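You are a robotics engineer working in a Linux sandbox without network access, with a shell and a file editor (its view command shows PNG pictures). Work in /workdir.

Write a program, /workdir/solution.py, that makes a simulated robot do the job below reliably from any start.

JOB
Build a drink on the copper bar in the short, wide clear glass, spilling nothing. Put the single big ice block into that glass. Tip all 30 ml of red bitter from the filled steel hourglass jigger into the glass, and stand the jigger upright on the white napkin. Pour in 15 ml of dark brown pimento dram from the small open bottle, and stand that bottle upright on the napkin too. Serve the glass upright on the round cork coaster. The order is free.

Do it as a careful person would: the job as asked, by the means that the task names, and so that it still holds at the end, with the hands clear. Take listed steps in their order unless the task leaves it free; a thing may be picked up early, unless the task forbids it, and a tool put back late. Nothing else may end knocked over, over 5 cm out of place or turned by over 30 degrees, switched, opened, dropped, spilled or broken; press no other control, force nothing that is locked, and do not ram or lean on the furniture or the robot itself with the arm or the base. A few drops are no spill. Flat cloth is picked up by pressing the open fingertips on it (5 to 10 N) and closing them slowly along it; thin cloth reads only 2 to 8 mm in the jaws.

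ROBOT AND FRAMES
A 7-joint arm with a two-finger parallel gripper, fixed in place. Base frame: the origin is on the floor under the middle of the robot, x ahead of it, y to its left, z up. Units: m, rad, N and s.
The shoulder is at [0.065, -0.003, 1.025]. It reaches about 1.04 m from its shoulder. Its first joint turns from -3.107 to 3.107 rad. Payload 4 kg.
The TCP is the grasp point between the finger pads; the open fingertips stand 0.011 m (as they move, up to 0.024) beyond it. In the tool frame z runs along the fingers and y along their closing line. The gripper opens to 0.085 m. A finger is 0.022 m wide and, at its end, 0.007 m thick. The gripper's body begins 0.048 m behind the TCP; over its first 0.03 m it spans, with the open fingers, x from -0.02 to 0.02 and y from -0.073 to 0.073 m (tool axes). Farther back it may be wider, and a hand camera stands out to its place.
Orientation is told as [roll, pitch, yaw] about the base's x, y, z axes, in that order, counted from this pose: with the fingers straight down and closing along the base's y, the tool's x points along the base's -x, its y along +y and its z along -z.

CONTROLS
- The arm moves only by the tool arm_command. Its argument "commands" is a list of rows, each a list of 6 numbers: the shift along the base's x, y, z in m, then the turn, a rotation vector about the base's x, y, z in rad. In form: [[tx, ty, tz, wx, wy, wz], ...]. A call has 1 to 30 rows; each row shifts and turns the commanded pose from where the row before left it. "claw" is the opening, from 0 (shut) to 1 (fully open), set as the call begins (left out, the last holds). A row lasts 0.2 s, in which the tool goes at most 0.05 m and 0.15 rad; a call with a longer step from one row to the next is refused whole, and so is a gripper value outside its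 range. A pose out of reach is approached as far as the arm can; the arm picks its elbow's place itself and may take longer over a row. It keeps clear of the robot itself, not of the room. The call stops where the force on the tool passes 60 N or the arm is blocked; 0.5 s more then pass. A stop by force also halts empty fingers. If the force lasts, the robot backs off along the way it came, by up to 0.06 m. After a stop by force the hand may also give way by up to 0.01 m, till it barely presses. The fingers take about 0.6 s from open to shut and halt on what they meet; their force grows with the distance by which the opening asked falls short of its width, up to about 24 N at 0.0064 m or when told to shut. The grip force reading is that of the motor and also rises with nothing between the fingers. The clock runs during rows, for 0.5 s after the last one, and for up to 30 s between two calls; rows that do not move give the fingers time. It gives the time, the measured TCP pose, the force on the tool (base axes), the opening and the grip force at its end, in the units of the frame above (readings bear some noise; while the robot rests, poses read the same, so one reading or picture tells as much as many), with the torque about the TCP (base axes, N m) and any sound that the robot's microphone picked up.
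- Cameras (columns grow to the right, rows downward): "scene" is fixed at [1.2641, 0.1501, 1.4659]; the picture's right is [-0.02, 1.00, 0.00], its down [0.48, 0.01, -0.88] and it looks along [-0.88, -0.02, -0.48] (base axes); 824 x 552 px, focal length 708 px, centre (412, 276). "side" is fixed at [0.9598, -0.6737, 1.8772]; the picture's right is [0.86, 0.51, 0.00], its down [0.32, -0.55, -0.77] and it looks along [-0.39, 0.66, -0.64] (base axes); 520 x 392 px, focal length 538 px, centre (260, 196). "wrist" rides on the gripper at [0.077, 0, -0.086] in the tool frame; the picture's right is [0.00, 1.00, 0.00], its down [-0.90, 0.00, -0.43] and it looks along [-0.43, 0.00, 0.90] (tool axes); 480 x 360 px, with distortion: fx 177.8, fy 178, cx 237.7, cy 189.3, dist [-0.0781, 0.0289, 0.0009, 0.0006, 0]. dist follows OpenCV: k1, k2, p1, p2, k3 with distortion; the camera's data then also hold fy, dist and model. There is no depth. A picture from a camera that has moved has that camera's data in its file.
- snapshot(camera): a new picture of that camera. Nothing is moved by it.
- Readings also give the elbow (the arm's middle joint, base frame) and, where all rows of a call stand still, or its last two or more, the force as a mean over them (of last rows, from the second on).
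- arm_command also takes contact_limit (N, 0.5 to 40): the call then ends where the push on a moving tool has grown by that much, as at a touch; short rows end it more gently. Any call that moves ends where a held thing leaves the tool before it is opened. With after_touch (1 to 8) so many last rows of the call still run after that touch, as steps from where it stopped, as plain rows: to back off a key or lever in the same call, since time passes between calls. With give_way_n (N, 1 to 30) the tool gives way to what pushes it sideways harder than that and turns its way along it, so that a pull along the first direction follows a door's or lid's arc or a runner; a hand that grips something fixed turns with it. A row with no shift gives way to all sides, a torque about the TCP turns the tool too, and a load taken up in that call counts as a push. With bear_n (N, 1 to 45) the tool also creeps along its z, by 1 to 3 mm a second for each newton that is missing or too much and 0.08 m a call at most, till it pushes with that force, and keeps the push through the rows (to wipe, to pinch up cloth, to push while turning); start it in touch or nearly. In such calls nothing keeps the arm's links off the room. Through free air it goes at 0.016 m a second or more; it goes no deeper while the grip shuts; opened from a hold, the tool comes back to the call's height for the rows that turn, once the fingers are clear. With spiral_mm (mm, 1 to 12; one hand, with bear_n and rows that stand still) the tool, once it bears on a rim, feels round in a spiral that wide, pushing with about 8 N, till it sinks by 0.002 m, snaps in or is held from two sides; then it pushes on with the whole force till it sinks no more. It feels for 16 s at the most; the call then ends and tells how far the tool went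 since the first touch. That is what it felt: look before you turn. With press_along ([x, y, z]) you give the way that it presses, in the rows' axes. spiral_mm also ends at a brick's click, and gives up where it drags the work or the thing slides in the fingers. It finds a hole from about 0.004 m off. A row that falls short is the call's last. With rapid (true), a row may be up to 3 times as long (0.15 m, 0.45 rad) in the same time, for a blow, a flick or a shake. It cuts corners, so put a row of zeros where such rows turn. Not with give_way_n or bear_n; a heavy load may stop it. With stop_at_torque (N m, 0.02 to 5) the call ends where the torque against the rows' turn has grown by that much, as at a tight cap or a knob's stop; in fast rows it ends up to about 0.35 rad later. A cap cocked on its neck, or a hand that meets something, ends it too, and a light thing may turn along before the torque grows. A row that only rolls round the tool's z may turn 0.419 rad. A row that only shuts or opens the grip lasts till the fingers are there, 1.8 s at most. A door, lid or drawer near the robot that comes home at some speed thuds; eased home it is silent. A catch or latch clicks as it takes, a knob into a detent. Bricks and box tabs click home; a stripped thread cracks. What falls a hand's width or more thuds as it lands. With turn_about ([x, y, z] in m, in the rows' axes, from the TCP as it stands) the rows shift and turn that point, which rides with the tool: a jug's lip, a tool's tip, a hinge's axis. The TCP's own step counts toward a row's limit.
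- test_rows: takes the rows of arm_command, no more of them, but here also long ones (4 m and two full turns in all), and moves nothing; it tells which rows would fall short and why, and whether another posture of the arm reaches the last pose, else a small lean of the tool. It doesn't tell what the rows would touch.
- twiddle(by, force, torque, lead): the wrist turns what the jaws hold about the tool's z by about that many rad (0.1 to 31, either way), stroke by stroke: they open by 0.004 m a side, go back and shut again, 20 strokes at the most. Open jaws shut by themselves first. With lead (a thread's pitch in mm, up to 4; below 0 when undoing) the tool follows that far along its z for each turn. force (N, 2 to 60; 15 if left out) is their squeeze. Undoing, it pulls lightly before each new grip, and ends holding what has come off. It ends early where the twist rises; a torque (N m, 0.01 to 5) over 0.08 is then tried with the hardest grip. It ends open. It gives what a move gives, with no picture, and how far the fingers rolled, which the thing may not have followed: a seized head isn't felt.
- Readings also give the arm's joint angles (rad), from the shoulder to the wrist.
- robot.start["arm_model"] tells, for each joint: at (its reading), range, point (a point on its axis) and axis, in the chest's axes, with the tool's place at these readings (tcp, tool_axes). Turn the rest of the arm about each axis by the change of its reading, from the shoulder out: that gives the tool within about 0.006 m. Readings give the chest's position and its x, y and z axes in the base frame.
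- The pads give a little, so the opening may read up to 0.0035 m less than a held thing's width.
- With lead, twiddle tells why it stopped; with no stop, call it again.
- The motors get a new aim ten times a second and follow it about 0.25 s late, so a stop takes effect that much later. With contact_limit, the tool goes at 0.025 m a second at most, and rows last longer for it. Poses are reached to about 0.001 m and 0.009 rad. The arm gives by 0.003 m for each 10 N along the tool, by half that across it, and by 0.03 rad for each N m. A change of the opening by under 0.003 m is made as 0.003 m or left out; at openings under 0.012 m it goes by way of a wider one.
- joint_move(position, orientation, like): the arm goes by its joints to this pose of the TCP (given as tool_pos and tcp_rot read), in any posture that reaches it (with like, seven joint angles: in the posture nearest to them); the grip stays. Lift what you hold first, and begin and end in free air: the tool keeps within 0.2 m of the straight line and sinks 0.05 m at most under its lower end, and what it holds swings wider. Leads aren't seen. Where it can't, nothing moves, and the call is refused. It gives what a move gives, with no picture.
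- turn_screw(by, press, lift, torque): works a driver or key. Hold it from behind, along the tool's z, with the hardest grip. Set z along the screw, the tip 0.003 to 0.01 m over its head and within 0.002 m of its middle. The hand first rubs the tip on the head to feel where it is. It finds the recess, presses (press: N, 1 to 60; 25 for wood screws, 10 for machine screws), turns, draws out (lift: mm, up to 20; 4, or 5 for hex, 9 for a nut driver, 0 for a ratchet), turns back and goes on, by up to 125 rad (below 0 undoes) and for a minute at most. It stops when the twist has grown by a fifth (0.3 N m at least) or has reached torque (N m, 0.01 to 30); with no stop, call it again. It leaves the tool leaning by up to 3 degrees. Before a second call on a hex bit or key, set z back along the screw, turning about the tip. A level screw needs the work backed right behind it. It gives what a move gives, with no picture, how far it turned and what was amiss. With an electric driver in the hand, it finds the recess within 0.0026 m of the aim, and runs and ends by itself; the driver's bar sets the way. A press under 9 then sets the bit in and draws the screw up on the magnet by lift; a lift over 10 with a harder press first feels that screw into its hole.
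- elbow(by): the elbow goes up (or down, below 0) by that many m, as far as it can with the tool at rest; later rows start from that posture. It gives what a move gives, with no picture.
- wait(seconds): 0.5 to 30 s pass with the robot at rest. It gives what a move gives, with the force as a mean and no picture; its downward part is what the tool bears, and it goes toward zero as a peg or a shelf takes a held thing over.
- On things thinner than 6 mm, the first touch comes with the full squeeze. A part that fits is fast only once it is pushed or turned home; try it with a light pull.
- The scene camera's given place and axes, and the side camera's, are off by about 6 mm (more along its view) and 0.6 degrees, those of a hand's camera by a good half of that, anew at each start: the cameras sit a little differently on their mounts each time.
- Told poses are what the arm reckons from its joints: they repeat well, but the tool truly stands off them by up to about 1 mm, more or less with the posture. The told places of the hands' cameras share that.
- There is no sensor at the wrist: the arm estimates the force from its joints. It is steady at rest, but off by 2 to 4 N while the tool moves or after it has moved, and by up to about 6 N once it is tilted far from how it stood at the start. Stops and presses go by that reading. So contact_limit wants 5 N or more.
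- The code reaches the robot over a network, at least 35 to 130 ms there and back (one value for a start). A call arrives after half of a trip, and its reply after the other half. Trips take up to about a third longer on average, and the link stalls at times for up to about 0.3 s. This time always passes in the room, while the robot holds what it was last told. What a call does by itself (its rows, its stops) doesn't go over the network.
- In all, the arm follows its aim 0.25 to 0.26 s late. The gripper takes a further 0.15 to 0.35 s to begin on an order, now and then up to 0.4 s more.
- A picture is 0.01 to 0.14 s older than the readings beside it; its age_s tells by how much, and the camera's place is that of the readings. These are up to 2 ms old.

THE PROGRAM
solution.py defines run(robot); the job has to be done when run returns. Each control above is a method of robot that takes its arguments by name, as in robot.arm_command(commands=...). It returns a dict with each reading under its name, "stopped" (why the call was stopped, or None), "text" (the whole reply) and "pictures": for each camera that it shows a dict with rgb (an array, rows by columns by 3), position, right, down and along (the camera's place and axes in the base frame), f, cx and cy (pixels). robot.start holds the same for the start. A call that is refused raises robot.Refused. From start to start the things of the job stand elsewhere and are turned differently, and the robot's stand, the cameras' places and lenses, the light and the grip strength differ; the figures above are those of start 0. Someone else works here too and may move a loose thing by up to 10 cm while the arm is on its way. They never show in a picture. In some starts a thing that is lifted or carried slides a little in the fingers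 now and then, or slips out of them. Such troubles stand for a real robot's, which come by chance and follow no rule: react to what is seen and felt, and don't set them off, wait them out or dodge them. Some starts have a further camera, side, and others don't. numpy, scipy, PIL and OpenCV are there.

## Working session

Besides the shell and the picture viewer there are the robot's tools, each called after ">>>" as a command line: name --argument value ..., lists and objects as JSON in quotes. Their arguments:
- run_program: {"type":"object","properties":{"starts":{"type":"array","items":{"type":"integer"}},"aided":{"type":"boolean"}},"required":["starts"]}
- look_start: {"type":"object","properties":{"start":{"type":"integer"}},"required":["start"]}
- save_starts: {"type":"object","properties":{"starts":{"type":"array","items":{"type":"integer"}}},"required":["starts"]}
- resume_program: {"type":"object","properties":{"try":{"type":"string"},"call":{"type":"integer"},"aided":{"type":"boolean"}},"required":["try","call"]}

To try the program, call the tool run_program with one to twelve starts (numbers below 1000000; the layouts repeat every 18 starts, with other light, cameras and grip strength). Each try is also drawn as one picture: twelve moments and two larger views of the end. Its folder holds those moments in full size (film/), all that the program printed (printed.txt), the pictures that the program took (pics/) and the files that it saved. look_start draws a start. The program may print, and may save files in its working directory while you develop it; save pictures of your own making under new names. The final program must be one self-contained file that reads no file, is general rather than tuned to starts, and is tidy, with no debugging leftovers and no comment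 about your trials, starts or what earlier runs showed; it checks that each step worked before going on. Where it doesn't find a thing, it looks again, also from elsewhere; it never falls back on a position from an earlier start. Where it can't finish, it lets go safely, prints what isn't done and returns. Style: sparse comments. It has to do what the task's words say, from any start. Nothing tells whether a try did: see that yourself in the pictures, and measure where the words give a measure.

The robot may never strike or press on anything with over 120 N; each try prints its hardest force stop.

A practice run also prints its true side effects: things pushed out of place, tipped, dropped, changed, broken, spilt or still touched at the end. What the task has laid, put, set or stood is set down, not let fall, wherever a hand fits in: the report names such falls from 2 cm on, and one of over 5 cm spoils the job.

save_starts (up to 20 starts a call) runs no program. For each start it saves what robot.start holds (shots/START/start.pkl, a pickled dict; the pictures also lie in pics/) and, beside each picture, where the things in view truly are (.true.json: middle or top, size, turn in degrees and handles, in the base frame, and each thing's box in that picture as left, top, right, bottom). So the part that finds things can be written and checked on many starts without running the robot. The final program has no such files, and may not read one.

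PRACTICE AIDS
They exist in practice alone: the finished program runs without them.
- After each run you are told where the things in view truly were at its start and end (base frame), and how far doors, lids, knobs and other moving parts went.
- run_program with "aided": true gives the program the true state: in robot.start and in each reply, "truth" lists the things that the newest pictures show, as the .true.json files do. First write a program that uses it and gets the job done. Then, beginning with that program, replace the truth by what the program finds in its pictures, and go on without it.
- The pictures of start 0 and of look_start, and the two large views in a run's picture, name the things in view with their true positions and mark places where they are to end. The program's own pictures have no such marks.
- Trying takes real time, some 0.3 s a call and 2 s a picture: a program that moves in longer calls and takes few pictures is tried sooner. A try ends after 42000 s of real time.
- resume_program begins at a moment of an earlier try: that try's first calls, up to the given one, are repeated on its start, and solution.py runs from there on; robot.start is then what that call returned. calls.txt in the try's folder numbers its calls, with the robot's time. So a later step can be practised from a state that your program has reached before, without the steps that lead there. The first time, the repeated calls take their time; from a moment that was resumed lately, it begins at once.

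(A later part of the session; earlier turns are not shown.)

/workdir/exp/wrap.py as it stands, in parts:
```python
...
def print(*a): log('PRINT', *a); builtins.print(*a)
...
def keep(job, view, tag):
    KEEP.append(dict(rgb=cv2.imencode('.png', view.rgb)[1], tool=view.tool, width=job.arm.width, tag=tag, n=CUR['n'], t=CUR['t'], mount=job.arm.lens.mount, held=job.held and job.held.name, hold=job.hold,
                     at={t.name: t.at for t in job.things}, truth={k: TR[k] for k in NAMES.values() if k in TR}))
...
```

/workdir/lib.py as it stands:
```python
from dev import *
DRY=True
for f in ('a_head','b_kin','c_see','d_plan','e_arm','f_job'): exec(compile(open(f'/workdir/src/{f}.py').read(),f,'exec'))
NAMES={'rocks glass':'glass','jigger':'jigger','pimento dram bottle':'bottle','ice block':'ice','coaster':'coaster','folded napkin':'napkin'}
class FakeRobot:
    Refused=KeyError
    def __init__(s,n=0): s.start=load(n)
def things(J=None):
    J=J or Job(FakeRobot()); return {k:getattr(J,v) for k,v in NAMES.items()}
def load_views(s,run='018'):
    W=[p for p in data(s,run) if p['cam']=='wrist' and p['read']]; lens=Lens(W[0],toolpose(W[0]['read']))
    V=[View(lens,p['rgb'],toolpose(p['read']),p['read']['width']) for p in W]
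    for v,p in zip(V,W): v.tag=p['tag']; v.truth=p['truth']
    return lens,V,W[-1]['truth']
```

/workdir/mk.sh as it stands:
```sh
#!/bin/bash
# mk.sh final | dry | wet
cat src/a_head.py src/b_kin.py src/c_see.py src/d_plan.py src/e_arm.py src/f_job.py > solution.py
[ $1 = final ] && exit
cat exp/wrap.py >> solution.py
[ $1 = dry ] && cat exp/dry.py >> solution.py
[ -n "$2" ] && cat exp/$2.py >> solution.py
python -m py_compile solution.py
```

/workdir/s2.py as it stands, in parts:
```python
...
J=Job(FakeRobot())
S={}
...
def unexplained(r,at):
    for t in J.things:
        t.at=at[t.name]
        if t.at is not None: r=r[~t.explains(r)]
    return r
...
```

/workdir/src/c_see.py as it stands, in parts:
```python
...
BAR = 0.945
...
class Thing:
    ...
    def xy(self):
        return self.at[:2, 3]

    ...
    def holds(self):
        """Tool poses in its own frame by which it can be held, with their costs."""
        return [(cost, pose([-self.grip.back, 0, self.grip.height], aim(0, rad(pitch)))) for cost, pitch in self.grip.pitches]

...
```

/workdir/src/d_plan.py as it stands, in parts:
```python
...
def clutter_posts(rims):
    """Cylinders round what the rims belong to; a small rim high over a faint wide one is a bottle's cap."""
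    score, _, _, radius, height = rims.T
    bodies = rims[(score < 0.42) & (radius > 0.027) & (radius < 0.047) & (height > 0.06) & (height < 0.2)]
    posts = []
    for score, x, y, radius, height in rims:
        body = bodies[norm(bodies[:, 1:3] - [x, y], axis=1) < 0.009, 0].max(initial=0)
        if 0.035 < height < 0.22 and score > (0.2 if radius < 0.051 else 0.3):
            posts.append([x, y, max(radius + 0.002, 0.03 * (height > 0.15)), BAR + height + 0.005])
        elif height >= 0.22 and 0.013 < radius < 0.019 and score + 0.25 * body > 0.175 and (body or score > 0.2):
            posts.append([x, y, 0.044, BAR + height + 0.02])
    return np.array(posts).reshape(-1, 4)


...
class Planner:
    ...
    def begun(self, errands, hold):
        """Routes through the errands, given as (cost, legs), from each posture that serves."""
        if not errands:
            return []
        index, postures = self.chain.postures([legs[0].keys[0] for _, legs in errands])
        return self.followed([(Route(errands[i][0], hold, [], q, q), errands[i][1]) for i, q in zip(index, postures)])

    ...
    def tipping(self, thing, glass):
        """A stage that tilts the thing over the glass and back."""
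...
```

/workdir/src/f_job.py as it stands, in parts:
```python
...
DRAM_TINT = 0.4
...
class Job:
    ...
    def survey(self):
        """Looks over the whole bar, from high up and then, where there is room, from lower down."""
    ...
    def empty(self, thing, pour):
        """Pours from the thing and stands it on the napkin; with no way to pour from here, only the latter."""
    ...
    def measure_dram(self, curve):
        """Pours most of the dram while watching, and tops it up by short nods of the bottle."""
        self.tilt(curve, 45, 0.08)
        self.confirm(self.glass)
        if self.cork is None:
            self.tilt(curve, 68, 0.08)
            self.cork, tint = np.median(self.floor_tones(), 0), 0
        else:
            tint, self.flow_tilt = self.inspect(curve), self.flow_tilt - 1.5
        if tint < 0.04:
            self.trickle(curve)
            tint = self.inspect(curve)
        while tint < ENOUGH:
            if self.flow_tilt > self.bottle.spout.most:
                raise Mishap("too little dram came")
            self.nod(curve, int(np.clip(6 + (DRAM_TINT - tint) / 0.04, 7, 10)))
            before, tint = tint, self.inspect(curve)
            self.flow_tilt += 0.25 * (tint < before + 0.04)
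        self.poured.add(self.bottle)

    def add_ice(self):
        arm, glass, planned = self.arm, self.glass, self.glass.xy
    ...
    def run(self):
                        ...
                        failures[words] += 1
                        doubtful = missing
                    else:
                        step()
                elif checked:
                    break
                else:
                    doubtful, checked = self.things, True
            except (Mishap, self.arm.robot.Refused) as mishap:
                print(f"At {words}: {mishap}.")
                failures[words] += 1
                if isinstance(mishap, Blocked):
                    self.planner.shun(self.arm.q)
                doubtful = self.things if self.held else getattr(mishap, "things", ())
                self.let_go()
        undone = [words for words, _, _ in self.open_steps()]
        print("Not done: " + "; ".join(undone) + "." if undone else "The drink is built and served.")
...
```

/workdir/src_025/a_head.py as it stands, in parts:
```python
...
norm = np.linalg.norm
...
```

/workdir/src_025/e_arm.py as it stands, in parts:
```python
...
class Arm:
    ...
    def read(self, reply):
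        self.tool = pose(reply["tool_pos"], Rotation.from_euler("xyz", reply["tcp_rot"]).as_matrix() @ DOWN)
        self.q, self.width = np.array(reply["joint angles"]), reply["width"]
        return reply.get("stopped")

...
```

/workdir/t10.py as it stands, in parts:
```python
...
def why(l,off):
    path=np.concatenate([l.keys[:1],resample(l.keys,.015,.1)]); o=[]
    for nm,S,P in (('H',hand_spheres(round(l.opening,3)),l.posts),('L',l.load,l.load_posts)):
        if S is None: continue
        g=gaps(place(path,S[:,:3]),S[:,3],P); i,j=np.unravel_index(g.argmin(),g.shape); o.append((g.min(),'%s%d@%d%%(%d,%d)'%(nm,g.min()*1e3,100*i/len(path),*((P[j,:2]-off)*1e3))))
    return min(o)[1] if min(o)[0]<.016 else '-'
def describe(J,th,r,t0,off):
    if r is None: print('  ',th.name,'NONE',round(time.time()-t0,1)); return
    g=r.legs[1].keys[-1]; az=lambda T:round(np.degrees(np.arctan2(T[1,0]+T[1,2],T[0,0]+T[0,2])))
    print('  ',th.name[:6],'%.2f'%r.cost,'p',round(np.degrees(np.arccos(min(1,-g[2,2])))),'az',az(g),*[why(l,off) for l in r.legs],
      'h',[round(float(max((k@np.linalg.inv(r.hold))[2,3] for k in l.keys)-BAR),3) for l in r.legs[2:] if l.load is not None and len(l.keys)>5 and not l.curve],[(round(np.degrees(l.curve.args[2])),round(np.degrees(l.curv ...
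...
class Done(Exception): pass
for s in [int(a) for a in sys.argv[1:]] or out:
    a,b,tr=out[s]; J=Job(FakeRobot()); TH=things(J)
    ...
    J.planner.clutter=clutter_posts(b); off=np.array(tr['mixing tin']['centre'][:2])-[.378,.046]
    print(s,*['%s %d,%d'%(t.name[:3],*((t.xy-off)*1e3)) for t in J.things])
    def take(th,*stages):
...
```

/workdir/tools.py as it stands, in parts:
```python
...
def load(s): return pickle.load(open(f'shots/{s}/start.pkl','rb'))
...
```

```bash
cd /workdir; grep -v "REFUSED\|covered\|watch" runs/027_start67/log.txt | cut -c1-190 | head -60; grep -h "TRUTH moved" runs/027_*/log.txt | cut -c1-170; grep -H "PLAN bottle" runs/027_*/log.txt | cut -c1-150
```

```text
[112 138.9 225] seek gla [-0.9 -0.2] 36 ['0.32*1.00', '0.21*0.50', '0.16*0.62']
[112 138.9 228] seek bot [-0.4  1. ] 36 ['0.48*1.00', '0.29*1.00', '0.16*1.00']
[112 138.9 230] seek jig [-1.7  0.4] 36 ['0.51*1.00', '0.38*0.73', '0.37*0.56']
[112 138.9 236] seek ice [-0.6 -0.3] 36 ['0.62*1.00', '0.25*1.00', '0.23*1.00']
[112 138.9 236] survey coa [-0.3  0.2] nap [-1.5 -0.9] gla [-0.9 -0.2] bot [-0.4  1. ] jig [-1.7  0.4] ice [-0.6 -0.3] 26
[112 138.9 259] PLAN glass 1.17 [0.19, 0.01, 0.15, 0.07, 0.19] [ 0.935  0.334  0.472  1.04  -0.154  1.799 -0.155] 23.0s
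[120 176.4 286] confirm glass 0.58 seen 1.00 [-0.9 -0.2] -> [-0.4 -0.7]  z 0.237
[122 177.9 288] confirm glass 0.73 seen 1.00 [-0.4 -0.7] -> [-1.3 -0.6]  z 0.184
[124 179.6 290] confirm glass 0.63 seen 0.92 [-1.3 -0.6] -> [-1.1 -1. ]  z 0.109
[127 185.3 294] took glass 0.0748
[130 192.2 305] confirm coaster 0.49 seen 1.00 [-0.3  0.2] -> [-0.3  0.2] held z 0.102
[132 196.4 311] STOP stopped in row 11: touch [] [0.5304, 0.0299, 1.0105] [-0.1, 0.0, -0.7] 0.0748
[132 196.4 311] lowered to -0.5 w 0.0748
[132 196.4 311] release glass z 0.066
[136 202.1 317] confirm glass 0.80 seen 1.00 [ 0.4 -1.2] -> [ 0.1 -0.4]  z 0.237
[136 202.1 318] PLAN bottle None None None 0.6s
[136 202.1 329] PLAN bottle 2.53 [0.22, 0.13, 0.23, 0.0, 0.22] [-0.9    0.442 -1.181  1.777  1.584  1.687 -1.994] 11.3s
[140 226.7 352] confirm bottle 0.58 seen 0.82 [-0.4  1. ] -> [-0.5  3. ]  z 0.250
[142 228.1 354] confirm bottle 0.66 seen 0.82 [-0.5  3. ] -> [0.3 2.5]  z 0.210
[144 229.8 356] confirm bottle 0.62 seen 1.00 [0.3 2.5] -> [0.3 0.1]  z 0.149
[147 237.3 367] took bottle 0.0783
[190 269.2 456] confirm napkin 0.98 seen 0.42 [-1.5 -0.9] -> [-1.5 -0.9] held z 0.111
[201 276.6 474] confirm napkin 0.00 seen 0.00 [-1.5 -0.9] -> [-1.5 -0.9] held z 0.110
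[203 281.3 481] STOP stopped in row 11: touch [] [0.6869, 0.4415, 1.0197] [0.7, -0.3, -2.3] 0.0783
[203 281.3 481] lowered to 0.7 w 0.0783
[203 281.3 481] release bottle z 0.075
[207 288.1 489] confirm bottle 0.59 seen 0.82 [ 0.  -0.6] -> [ 0.  -2.4]  z 0.251
[207 288.1 490] PLAN bottle None None None 1.5s
[325 454.5 729] seek gla [-0.1 -0.1] 36 ['0.51*1.00', '0.16*0.50', '0.16*0.57']
[325 454.5 730] seek bot [ 0.2 -0.3] 36 ['0.41*1.00', '0.19*1.00', '0.18*1.00']
[325 454.5 730] seek jig [-1.3  0.4] 36 ['0.51*1.00', '0.37*0.81', '0.35*0.68']
[325 454.5 731] seek ice [-0.7 -0.4] 36 ['0.62*1.00', '0.25*1.00', '0.23*1.00']
[325 454.5 731] survey coa [-0.2  0.1] nap [-0.9 -0.6] gla [-0.1 -0.1] bot [ 0.2 -0.3] jig [-1.3  0.4] ice [-0.7 -0.4] 27
[325 454.5 731] PRINT At 15 ml of dram in the glass and its bottle on the napkin: there is no clear way for the bottle.
[327 471.3 761] PLAN bottle 1.86 [0.25, 0.0, 0.29, 0.05, 0.17, 0.01, 0.25] [ 1.338  0.394  1.181  1.876 -2.096  0.76   1.958] 12.5s
[331 498.1 789] confirm bottle 0.69 seen 1.00 [ 0.2 -0.3] -> [1.  0.3]  z 0.263
[333 500.0 792] confirm bottle 0.72 seen 1.00 [1.  0.3] -> [-0.1  0.4]  z 0.218
[335 501.8 795] confirm bottle 0.66 seen 0.89 [-0.1  0.4] -> [-2.1 -0.5]  z 0.153
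[338 508.9 806] took bottle 0.0807
[377 538.8 881] confirm glass 0.57 seen 0.81 [-0.1 -0.1] -> [-1.7  0.4] held z 0.122
[379 540.8 886] confirm glass 0.60 seen 0.77 [-1.7  0.4] -> [-1.5  1.1] held z 0.121
[383 545.0 897] plan_on () [0.17, 0.01, 0.25] turn 0.0
[412 566.8 957] confirm napkin 0.98 seen 0.42 [-0.9 -0.6] -> [-0.9 -0.6] held z 0.116
[425 575.4 983] confirm napkin 0.00 seen 0.00 [-0.9 -0.6] -> [-0.9 -0.6] held z 0.109
[427 580.0 993] STOP stopped in row 11: touch [] [0.7012, 0.4797, 1.0181] [0.7, 1.0, -3.1] 0.0807
[427 580.0 993] lowered to -0.9 w 0.0807
[427 580.0 993] release bottle z 0.073
[431 586.0 1003] confirm bottle 0.64 seen 0.77 [-1.9 -0.9] -> [-2.  -2.7]  z 0.264
[431 586.0 1015] PLAN jigger 1.85 [0.27, 0.0, 0.1, 0.3, 0.1, 0.01, 0.27] [-0.471  0.551 -1.182  1.45  -0.473  1.484  1.627] 11.5s
[435 606.3 1042] confirm jigger 0.79 seen 1.00 [-1.3  0.4] -> [ 0.6 -0.6]  z 0.242
[437 608.0 1045] confirm jigger 0.66 seen 1.00 [ 0.6 -0.6] -> [ 0.4 -0.9]  z 0.176
[439 609.6 1049] confirm jigger 0.63 seen 1.00 [ 0.4 -0.9] -> [ 1.2 -0.4]  z 0.090
[442 615.9 1081] took jigger 0.0235
[445 624.0 1197] confirm glass 0.75 seen 0.48 [-1.5  1.1] -> [-1.5  1.1] held z 0.092
[447 625.5 1210] confirm glass 0.00 seen 0.00 [-1.5  1.1] -> [-1.5  1.1] held z 0.092
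[449 625.5 1213] bitter 0.70 True
[451 628.5 1246] confirm glass 0.78 seen 0.52 [-1.5  1.1] -> [-1.5  1.1] held z 0.094
[452 631.0 1279] plan_on () [0.1, 0.01, 0.27] turn 0.0
[454 636.4 1317] confirm napkin 0.71 seen 0.29 [-0.9 -0.6] -> [-0.9 -0.6] held z 0.094
[456 638.5 1331] confirm napkin 0.31 seen 0.12 [-0.9 -0.6] -> [-0.9 -0.6] held z 0.092
runs/027_start60/log.txt:[127 202.8 335] PLAN bottle 1.60 [0.25, 0.0, 0.02, 0.07, 0.09, 0.02, 0.25] [ 0.108 -0.065  1.004  2.169 -1.546  1.073  2.091]
runs/027_start66/log.txt:[135 198.6 322] PLAN bottle 1.49 [0.25, 0.01, 0.03, 0.04, 0.18, 0.04, 0.25] [-0.214  0.066  0.809  2.083 -1.63   1.126  2.084
runs/027_start67/log.txt:[136 202.1 318] PLAN bottle None None None 0.6s
runs/027_start67/log.txt:[136 202.1 329] PLAN bottle 2.53 [0.22, 0.13, 0.23, 0.0, 0.22] [-0.9    0.442 -1.181  1.777  1.584  1.687 -1.994] 11.3s
runs/027_start67/log.txt:[207 288.1 490] PLAN bottle None None None 1.5s
runs/027_start67/log.txt:[327 471.3 761] PLAN bottle 1.86 [0.25, 0.0, 0.29, 0.05, 0.17, 0.01, 0.25] [ 1.338  0.394  1.181  1.876 -2.096  0.76   1.958]
runs/027_start68/log.txt:[134 194.4 329] PLAN bottle 1.33 [0.25, 0.01, 0.02, 0.05, 0.18, 0.0, 0.25] [-0.165  0.121  0.687  2.027 -1.669  1.11   2.074]
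runs/027_start69/log.txt:[131 193.6 308] PLAN bottle 1.55 [0.25, 0.01, 0.02, 0.02, 0.17, 0.0, 0.25] [-0.342  0.09   0.748  2.059 -1.605  1.191  2.081]
runs/027_start71/log.txt:[131 192.8 324] PLAN bottle 2.15 [0.25, 0.08, 0.05, 0.02, 0.55, 0.01, 0.25] [-1.347  0.194 -0.919  2.    -0.626 -0.424  0.688
runs/027_start74/log.txt:[135 194.0 331] PLAN bottle 1.48 [0.25, 0.04, 0.09, 0.05, 0.18, 0.0, 0.25] [-0.45   0.114  0.311  2.014 -2.264  0.481  2.373]
runs/027_start75/log.txt:[134 206.8 328] PLAN bottle 2.29 [0.25, 0.14, 0.15, 0.11, 0.11, 0.01, 0.25] [-1.992 -0.401 -1.272  2.154  0.552 -0.326 -0.885
runs/027_start80/log.txt:[131 190.4 316] PLAN bottle 2.31 [0.25, 0.06, 0.08, 0.06, 0.17, 0.02, 0.25] [-0.275  0.074  0.783  2.075 -1.546  1.272  2.089
runs/027_start81/log.txt:[133 190.8 310] PLAN bottle 2.27 [0.25, 0.11, 0.17, 0.01, 0.15, 0.02, 0.25] [-0.075  0.136  0.996  2.043 -1.877  0.86   2.095
runs/027_start88/log.txt:[130 193.4 327] PLAN bottle 1.62 [0.25, 0.02, 0.04, 0.01, 0.35, 0.03, 0.25] [-0.028  0.082  0.838  2.071 -1.725  1.002  2.087
runs/027_start91/log.txt:[130 193.1 313] PLAN bottle 1.55 [0.25, 0.01, 0.02, 0.03, 0.19, 0.01, 0.25] [ 0.145 -0.041  1.118  2.152 -1.666  0.93   2.107
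```

```bash
cd /workdir && L=($(ls -d runs/027_*)); (OMP_NUM_THREADS=1 python s1.py ${L[@]:0:6} > /tmp/s1a.txt 2>&1 &) ; OMP_NUM_THREADS=1 python s1.py ${L[@]:6} > /tmp/s1b.txt 2>&1; sleep 10; cat > s3.py <<'EOF'
from lib import *
import s2
src=open('t10.py').read(); exec(src[src.index('def why'):src.index('for s in [int')])
k=sys.argv[1]; r,at,off,_=s2.S[k]; J=Job(FakeRobot()); J.planner.clutter=cl=clutter_posts(s2.unexplained(r,at))
K=pickle.load(open(f'runs/{k}/keep.pkl','rb')); n=int(sys.argv[2]); K=[x for x in K if x['n']<=n][-1]
for t in J.things: t.at=K['at'][t.name]
print(*['%s %d,%d'%(t.name[:3],*(t.xy*1e3)) for t in J.things])
cl2=pickle.load(open(f'runs/{k}/survey.pkl','rb'))[0]
for name,c in (('replay',cl),('last',cl2)):
    J.planner.clutter=c; print(name); print((c-[0,0,0,BAR])[np.argsort(c[:,1])].round(3))
    P=J.planner
    for cost,hold in J.bottle.holds():
        e=P.tipping(J.bottle,J.glass)(hold); print('tipping',len(e),[(round(c,2),round(np.degrees(l[0].curve.args[2])),round(np.degrees(l[0].curve.args[3])),why(l[0],0)) for c,l in e],len(P.begun(e,hold)))
    def take(th,r): describe(J,th,r,time.time(),np.zeros(2)); raise Done
    J.take=take
    try: J.empty(J.bottle,None)
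    except Done: pass
EOF
python s3.py 027_start67 136
```

```text
coa 529,30 nap 648,461 gla 530,29 bot 473,-332 jig 306,326 ice 527,125
replay
[[ 0.4   -0.645  0.05   0.149]
 [ 0.38  -0.552  0.034  0.143]
 [ 0.597 -0.548  0.044  0.284]
 [ 0.49  -0.452  0.04   0.167]
 [ 0.488 -0.452  0.044  0.32 ]
 [ 0.49  -0.45   0.034  0.125]
 [ 0.315 -0.425  0.03   0.161]
 [ 0.315 -0.39   0.03   0.167]
 [ 0.315 -0.377  0.014  0.137]
 [ 0.355 -0.362  0.03   0.125]
 [ 0.34  -0.302  0.022  0.143]
 [ 0.648 -0.21   0.087  0.071]
 [ 0.375  0.045  0.042  0.131]
 [ 0.388  0.09   0.044  0.35 ]
 [ 0.847  0.448  0.044  0.296]
 [ 0.85   0.448  0.044  0.077]
 [ 0.847  0.448  0.044  0.356]
 [ 0.325  0.455  0.03   0.173]
 [ 0.435  0.475  0.03   0.179]
 [ 0.435  0.478  0.04   0.137]
 [ 0.325  0.55   0.036  0.143]
 [ 0.402  0.578  0.03   0.185]
 [ 0.85   0.6    0.044  0.266]
 [ 0.362  0.643  0.018  0.101]
 [ 0.492  0.643  0.018  0.083]]
tipping 18 [(0.76, -67, -42, 'L2@34%(527,125)'), (0.64, -59, -42, 'H4@34%(527,125)'), (0.84, 143, -42, 'L1@23%(647,-209)'), (0.08, 151, -42, '-'), (0.01, 158, -42, '-'), (0.01, 166, -42, '-'), (0.01, -158, 42, '-'), (0.03, -151, 42, '-'), (0.13, -143, 42, '-'), (0.74, -136, 42, 'H10@46%(387,90)'), (0.59, 29, 42, 'H5@26%(375,45)'), (0.12, 37, 42, '-'), (0.09, 44, 42, '-'), (0.39, 52, 42, 'H9@0%(487,-452)'), (0.09, 59, 42, '-'), (0.01, 67, 42, '-'), (0.01, 74, 42, '-'), (0.09, 82, 42, '-')] 1
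tipping 16 [(0.76, -67, -42, 'L2@34%(527,125)'), (0.66, -59, -42, 'H3@34%(527,125)'), (0.84, 143, -42, 'L1@23%(647,-209)'), (0.08, 151, -42, '-'), (0.01, 158, -42, '-'), (0.01, 166, -42, '-'), (0.04, -158, 42, '-'), (0.27, -151, 42, '-'), (0.61, 29, 42, 'H4@26%(375,45)'), (0.12, 37, 42, '-'), (0.03, 44, 42, '-'), (0.03, 52, 42, '-'), (0.01, 59, 42, '-'), (0.01, 67, 42, '-'), (0.01, 74, 42, '-'), (0.09, 82, 42, '-')] 5
   bottle 2.69 p 70 az -82 H15@87%(473,-332) - L10@15%(647,-209) - H15@0%(671,407) h [0.142] [] end 90 44.6
last
[[ 0.4   -0.645  0.05   0.149]
 [ 0.38  -0.548  0.032  0.149]
 [ 0.6   -0.548  0.044  0.284]
 [ 0.692 -0.455  0.034  0.209]
 [ 0.49  -0.45   0.044  0.32 ]
 [ 0.49  -0.447  0.034  0.125]
 [ 0.49  -0.447  0.04   0.173]
 [ 0.508 -0.435  0.024  0.077]
 [ 0.315 -0.425  0.03   0.161]
 [ 0.315 -0.387  0.03   0.167]
 [ 0.315 -0.375  0.014  0.137]
 [ 0.355 -0.36   0.03   0.125]
 [ 0.34  -0.3    0.022  0.143]
 [ 0.648 -0.21   0.087  0.071]
 [ 0.378  0.048  0.042  0.137]
 [ 0.847  0.448  0.044  0.356]
 [ 0.845  0.448  0.044  0.296]
 [ 0.85   0.45   0.044  0.077]
 [ 0.325  0.458  0.03   0.173]
 [ 0.435  0.475  0.038  0.143]
 [ 0.435  0.478  0.042  0.107]
 [ 0.435  0.478  0.03   0.179]
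 [ 0.325  0.552  0.036  0.143]
 [ 0.402  0.58   0.03   0.185]
 [ 0.847  0.595  0.044  0.272]
 [ 0.492  0.645  0.018  0.083]
 [ 0.365  0.65   0.018  0.095]]
tipping 27 [(0.76, -67, -42, 'L2@34%(527,125)'), (0.64, -59, -42, 'H4@34%(527,125)'), (0.49, -52, -42, 'H7@34%(527,125)'), (0.35, -44, -42, 'H10@30%(377,47)'), (0.22, 68, -42, 'H15@46%(377,47)'), (0.05, 76, -42, '-'), (0.14, 83, -42, '-'), (0.84, 143, -42, 'L1@23%(647,-209)'), (0.08, 151, -42, '-'), (0.01, 158, -42, '-'), (0.01, 166, -42, '-'), (0.01, -158, 42, '-'), (0.02, -151, 42, '-'), (0.04, -143, 42, '-'), (0.11, -136, 42, '-'), (0.32, -128, 42, 'H11@30%(527,125)'), (0.62, -121, 42, 'H4@34%(527,125)'), (0.67, -113, 42, 'H4@34%(527,125)'), (0.89, -106, 42, 'L1@34%(527,125)'), (0.54, 29, 42, 'H6@26%(377,47)'), (0.11, 37, 42, '-'), (0.1, 44, 42, '-'), (0.51, 52, 42, 'H6@0%(490,-449)'), (0.12, 59, 42, '-'), (0.01, 67, 42, '-'), (0.01, 74, 42, '-'), (0.09, 82, 42, '-')] 45
tipping 27 [(0.76, -67, -42, 'L2@34%(527,125)'), (0.66, -59, -42, 'H3@34%(527,125)'), (0.49, -52, -42, 'H7@34%(527,125)'), (0.36, -44, -42, 'H10@30%(377,47)'), (0.4, 68, -42, 'H9@46%(377,47)'), (0.1, 76, -42, '-'), (0.14, 83, -42, '-'), (0.84, 143, -42, 'L1@23%(647,-209)'), (0.08, 151, -42, '-'), (0.01, 158, -42, '-'), (0.01, 166, -42, '-'), (0.01, -158, 42, '-'), (0.02, -151, 42, '-'), (0.04, -143, 42, '-'), (0.11, -136, 42, '-'), (0.31, -128, 42, 'H11@30%(527,125)'), (0.64, -121, 42, 'H4@34%(527,125)'), (0.66, -113, 42, 'H3@34%(527,125)'), (0.89, -106, 42, 'L1@34%(527,125)'), (0.56, 29, 42, 'H5@26%(377,47)'), (0.12, 37, 42, '-'), (0.03, 44, 42, '-'), (0.04, 52, 42, '-'), (0.01, 59, 42, '-'), (0.01, 67, 42, '-'), (0.01, 74, 42, '-'), (0.09, 82, 42, '-')] 55
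   bottle 2.47 p 70 az -97 H15@87%(473,-332) - - H3@34%(527,125) - - H15@0%(701,483) h [0.061, 0.069] [(-113, 42)] end 30 9.8
```

```bash
cd /workdir && cat > s4.py <<'EOF'
from lib import *
import s2
real={'red':(.49,-.45),'verm':(.85,.45),'rum':(.85,.6),'far':(.6,-.548),'x':(.69,-.455)}
rows={k:[] for k in real}; gh=[]
for k,(r,at,off,_) in s2.S.items():
    r=s2.unexplained(r,at); score,_,_,radius,height=r.T
    bodies=r[(score<.42)&(radius>.027)&(radius<.047)&(height>.06)&(height<.2)]; best={}
    for sc,x,y,rr,h in r:
        if h>=.22 and .013<rr<.019:
            b=bodies[norm(bodies[:,1:3]-[x,y],axis=1)<.009,0].max(initial=0); tot=sc+.25*b; xy=np.array([x,y])-off
            n=[n for n,p in real.items() if norm(xy-p)<.015]
            if n: best[n[0]]=max(best.get(n[0],(0,0,0,0)),(tot,sc,b,h))
            elif tot>.16: gh.append((k,xy.round(3),round(rr,3),round(h,3),round(sc,3),round(b,3),round(tot,3)))
    for n in real: rows[n].append(best.get(n,(0,0,0,0)))
for n in real: print(n,np.percentile(rows[n],[0,10,50,100],axis=0).T.round(3).tolist())
for g in sorted(gh,key=lambda g:-g[-1])[:30]: print(*g)
EOF
python s4.py
```

```text
red [[0.201, 0.243, 0.267, 0.339], [0.125, 0.162, 0.181, 0.241], [0.232, 0.3, 0.354, 0.401], [0.282, 0.3, 0.3, 0.306]]
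verm [[0.154, 0.175, 0.203, 0.256], [0.102, 0.117, 0.131, 0.176], [0.128, 0.253, 0.286, 0.324], [0.27, 0.27, 0.276, 0.336]]
rum [[0.151, 0.173, 0.226, 0.274], [0.139, 0.156, 0.192, 0.226], [0.0, 0.0, 0.153, 0.214], [0.246, 0.246, 0.246, 0.252]]
far [[0.0, 0.0, 0.187, 0.264], [0.0, 0.0, 0.161, 0.218], [0.0, 0.0, 0.157, 0.198], [0.0, 0.0, 0.264, 0.27]]
x [[0.0, 0.0, 0.0, 0.0], [0.0, 0.0, 0.0, 0.0], [0.0, 0.0, 0.0, 0.0], [0.0, 0.0, 0.0, 0.0]]
021_start10 [ 0.642 -0.4  ] 0.018 0.348 0.197 0.0 0.197
022_start13 [ 0.67 -0.4 ] 0.018 0.348 0.196 0.0 0.196
026_start62 [ 0.642 -0.405] 0.018 0.342 0.195 0.0 0.195
027_start67 [ 0.672 -0.408] 0.018 0.342 0.195 0.0 0.195
026_start57 [ 0.64 -0.4 ] 0.018 0.348 0.194 0.0 0.194
027_start67 [0.388 0.09 ] 0.018 0.33 0.167 0.106 0.194
021_start8 [ 0.638 -0.405] 0.018 0.348 0.192 0.0 0.192
023_start28 [ 0.64  -0.402] 0.018 0.348 0.191 0.0 0.191
023_start8 [ 0.638 -0.405] 0.018 0.348 0.191 0.0 0.191
025_start39 [ 0.638 -0.402] 0.018 0.342 0.189 0.0 0.189
025_start49 [ 0.67  -0.402] 0.018 0.348 0.189 0.0 0.189
027_start75 [ 0.638 -0.402] 0.018 0.348 0.189 0.0 0.189
024_start39 [ 0.638 -0.402] 0.018 0.342 0.188 0.0 0.188
023_start24 [ 0.638 -0.397] 0.018 0.342 0.185 0.0 0.185
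026_start60 [ 0.638 -0.405] 0.018 0.348 0.184 0.0 0.184
027_start60 [ 0.638 -0.405] 0.018 0.348 0.183 0.0 0.183
021_start3 [ 0.495 -0.472] 0.018 0.27 0.177 0.0 0.177
027_start80 [ 0.495 -0.472] 0.018 0.27 0.177 0.0 0.177
027_start68 [ 0.528 -0.392] 0.018 0.294 0.174 0.0 0.174
025_start44 [ 0.495 -0.47 ] 0.018 0.27 0.171 0.0 0.171
026_start65 [ 0.672 -0.37 ] 0.018 0.348 0.171 0.0 0.171
025_start49 [0.385 0.09 ] 0.018 0.324 0.17 0.0 0.17
021_start10 [ 0.498 -0.47 ] 0.018 0.27 0.169 0.0 0.169
021_start6 [ 0.552 -0.387] 0.018 0.306 0.169 0.0 0.169
021_start7 [ 0.672 -0.365] 0.018 0.348 0.169 0.0 0.169
023_start28 [ 0.495 -0.467] 0.018 0.27 0.169 0.0 0.169
025_start44 [ 0.552 -0.39 ] 0.018 0.306 0.169 0.0 0.169
022_start10 [ 0.498 -0.47 ] 0.018 0.27 0.168 0.0 0.168
023_start6 [ 0.552 -0.387] 0.018 0.306 0.168 0.0 0.168
026_start57 [ 0.495 -0.467] 0.018 0.27 0.168 0.0 0.168
```

```bash
cd /workdir && sed -i 's/.013<rr<.019/.013<rr<.017/; s/elif tot>.16/elif tot>.14/' s4.py && python s4.py | head -20
```

```text
red [[0.201, 0.243, 0.267, 0.339], [0.125, 0.162, 0.181, 0.241], [0.232, 0.3, 0.354, 0.401], [0.282, 0.3, 0.3, 0.306]]
verm [[0.154, 0.175, 0.203, 0.256], [0.102, 0.117, 0.131, 0.176], [0.128, 0.253, 0.286, 0.324], [0.27, 0.27, 0.276, 0.336]]
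rum [[0.151, 0.173, 0.226, 0.274], [0.139, 0.156, 0.192, 0.226], [0.0, 0.0, 0.153, 0.214], [0.246, 0.246, 0.246, 0.252]]
far [[0.0, 0.0, 0.187, 0.264], [0.0, 0.0, 0.161, 0.218], [0.0, 0.0, 0.157, 0.198], [0.0, 0.0, 0.264, 0.27]]
x [[0.0, 0.0, 0.0, 0.0], [0.0, 0.0, 0.0, 0.0], [0.0, 0.0, 0.0, 0.0], [0.0, 0.0, 0.0, 0.0]]
026_start55 [ 0.235 -0.04 ] 0.016 0.276 0.136 0.118 0.166
021_start13 [ 0.388 -0.288] 0.016 0.288 0.137 0.106 0.164
025_start48 [0.252 0.1  ] 0.014 0.282 0.126 0.148 0.163
024_start41 [ 0.405 -0.015] 0.016 0.342 0.128 0.139 0.162
025_start49 [ 0.39 -0.29] 0.016 0.288 0.137 0.101 0.162
027_start75 [ 0.395 -0.18 ] 0.014 0.348 0.135 0.105 0.162
022_start15 [0.248 0.053] 0.016 0.276 0.126 0.139 0.161
024_start41 [0.258 0.098] 0.014 0.288 0.12 0.161 0.16
025_start51 [ 0.238 -0.042] 0.014 0.282 0.128 0.128 0.16
021_start10 [ 0.488 -0.432] 0.014 0.324 0.159 0.0 0.159
024_start33 [ 0.4   -0.117] 0.016 0.318 0.128 0.121 0.158
022_start15 [ 0.4   -0.112] 0.016 0.318 0.125 0.126 0.157
024_start41 [0.238 0.005] 0.016 0.288 0.127 0.111 0.154
025_start51 [ 0.395 -0.115] 0.014 0.324 0.123 0.125 0.154
022_start3 [ 0.47  -0.292] 0.014 0.342 0.153 0.0 0.153
```

```bash
cd /workdir && python - <<'EOF'
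def edit(p,*pairs):
    s=open(p).read()
    for a,b in pairs:
        assert s.count(a)==1,(a,s.count(a)); s=s.replace(a,b)
    open(p,'w').write(s)
edit('src/d_plan.py',("0.013 < radius < 0.019 and score + 0.25 * body > 0.175 and (body or score > 0.2):","0.013 < radius < 0.017 and score + 0.25 * body > 0.18:"))
edit('src/f_job.py',('''        self.poured.add(self.bottle)
''','''        self.poured.add(self.bottle)
        print(f"The glass's floor shows about {15 * tint / DRAM_TINT:.0f} ml of dram.")
'''),("except (Mishap, self.arm.robot.Refused) as mishap:","except (Mishap, self.arm.robot.Refused, ValueError) as mishap:"))
EOF
python s2.py | awk '$1<60' ; grep -h "INSPECT" runs/025_*/log.txt | wc -l; for f in runs/025_*/log.txt; do echo $f $(grep INSPECT $f | awk '{print $5}' | tr '\n' ' '); done
```

```text
 59 xy 0.400 -0.647 r 0.049(0.050) h 0.143 score 0.20..0.33 
 56 xy 0.490 -0.450 r 0.040(0.042) h 0.167 score 0.20..0.27 
 55 xy 0.315 -0.425 r 0.030(0.030) h 0.161 score 0.20..0.23 
 51 xy 0.847 0.448 r 0.044(0.044) h 0.356 score 0.11..0.18 
 44 xy 0.600 -0.547 r 0.044(0.044) h 0.284 score 0.14..0.22 
 29 xy 0.378 0.045 r 0.042(0.044) h 0.065 score 0.22..0.32 
 25 xy 0.508 -0.440 r 0.026(0.030) h 0.071 score 0.20..0.26 
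  7 xy 0.435 0.477 r 0.040(0.042) h 0.101 score 0.24..0.28 
  5 xy 0.452 0.645 r 0.016(0.016) h 0.083 score 0.20..0.21 
  4 xy 0.450 0.465 r 0.017(0.018) h 0.137 score 0.20..0.21 
  4 xy 0.690 -0.455 r 0.034(0.034) h 0.209 score 0.20..0.21 
  3 xy 0.845 0.595 r 0.044(0.046) h 0.101 score 0.20..0.21 ['21/11', '23/11', '27/81']
  2 xy 0.450 0.467 r 0.024(0.026) h 0.104 score 0.21..0.21 ['24/43', '26/61']
  2 xy 0.404 -0.635 r 0.045(0.046) h 0.149 score 0.21..0.21 ['21/7', '26/61']
  1 xy 0.512 -0.427 r 0.018(0.018) h 0.077 score 0.22..0.22 ['21/9']
  1 xy 0.318 -0.395 r 0.024(0.024) h 0.125 score 0.21..0.21 ['23/26']
  1 xy 0.495 -0.452 r 0.040(0.040) h 0.071 score 0.20..0.20 ['21/8']
25
runs/025_start38/log.txt
runs/025_start39/log.txt
runs/025_start44/log.txt
runs/025_start45/log.txt 0.248 0.355
runs/025_start47/log.txt 0.105 0.226 0.370
runs/025_start48/log.txt 0.132 0.340 0.274 0.464
runs/025_start49/log.txt 0.085 0.205 0.314 0.340 0.431
runs/025_start50/log.txt 0.220 0.399
runs/025_start51/log.txt 0.312 0.351
runs/025_start52/log.txt 0.182 0.279 0.320 0.406
runs/025_start53/log.txt 0.170 0.420
runs/025_start6/log.txt 0.377
```

```bash
cd /workdir && ./mk.sh final && python -m py_compile solution.py && cp -r src src_028 && tail -5 solution.py && awk 'length>140' solution.py | wc -l
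```

```text
        print("Not done: " + "; ".join(undone) + "." if undone else "The drink is built and served.")


def run(robot):
    Job(robot).run()
0
```

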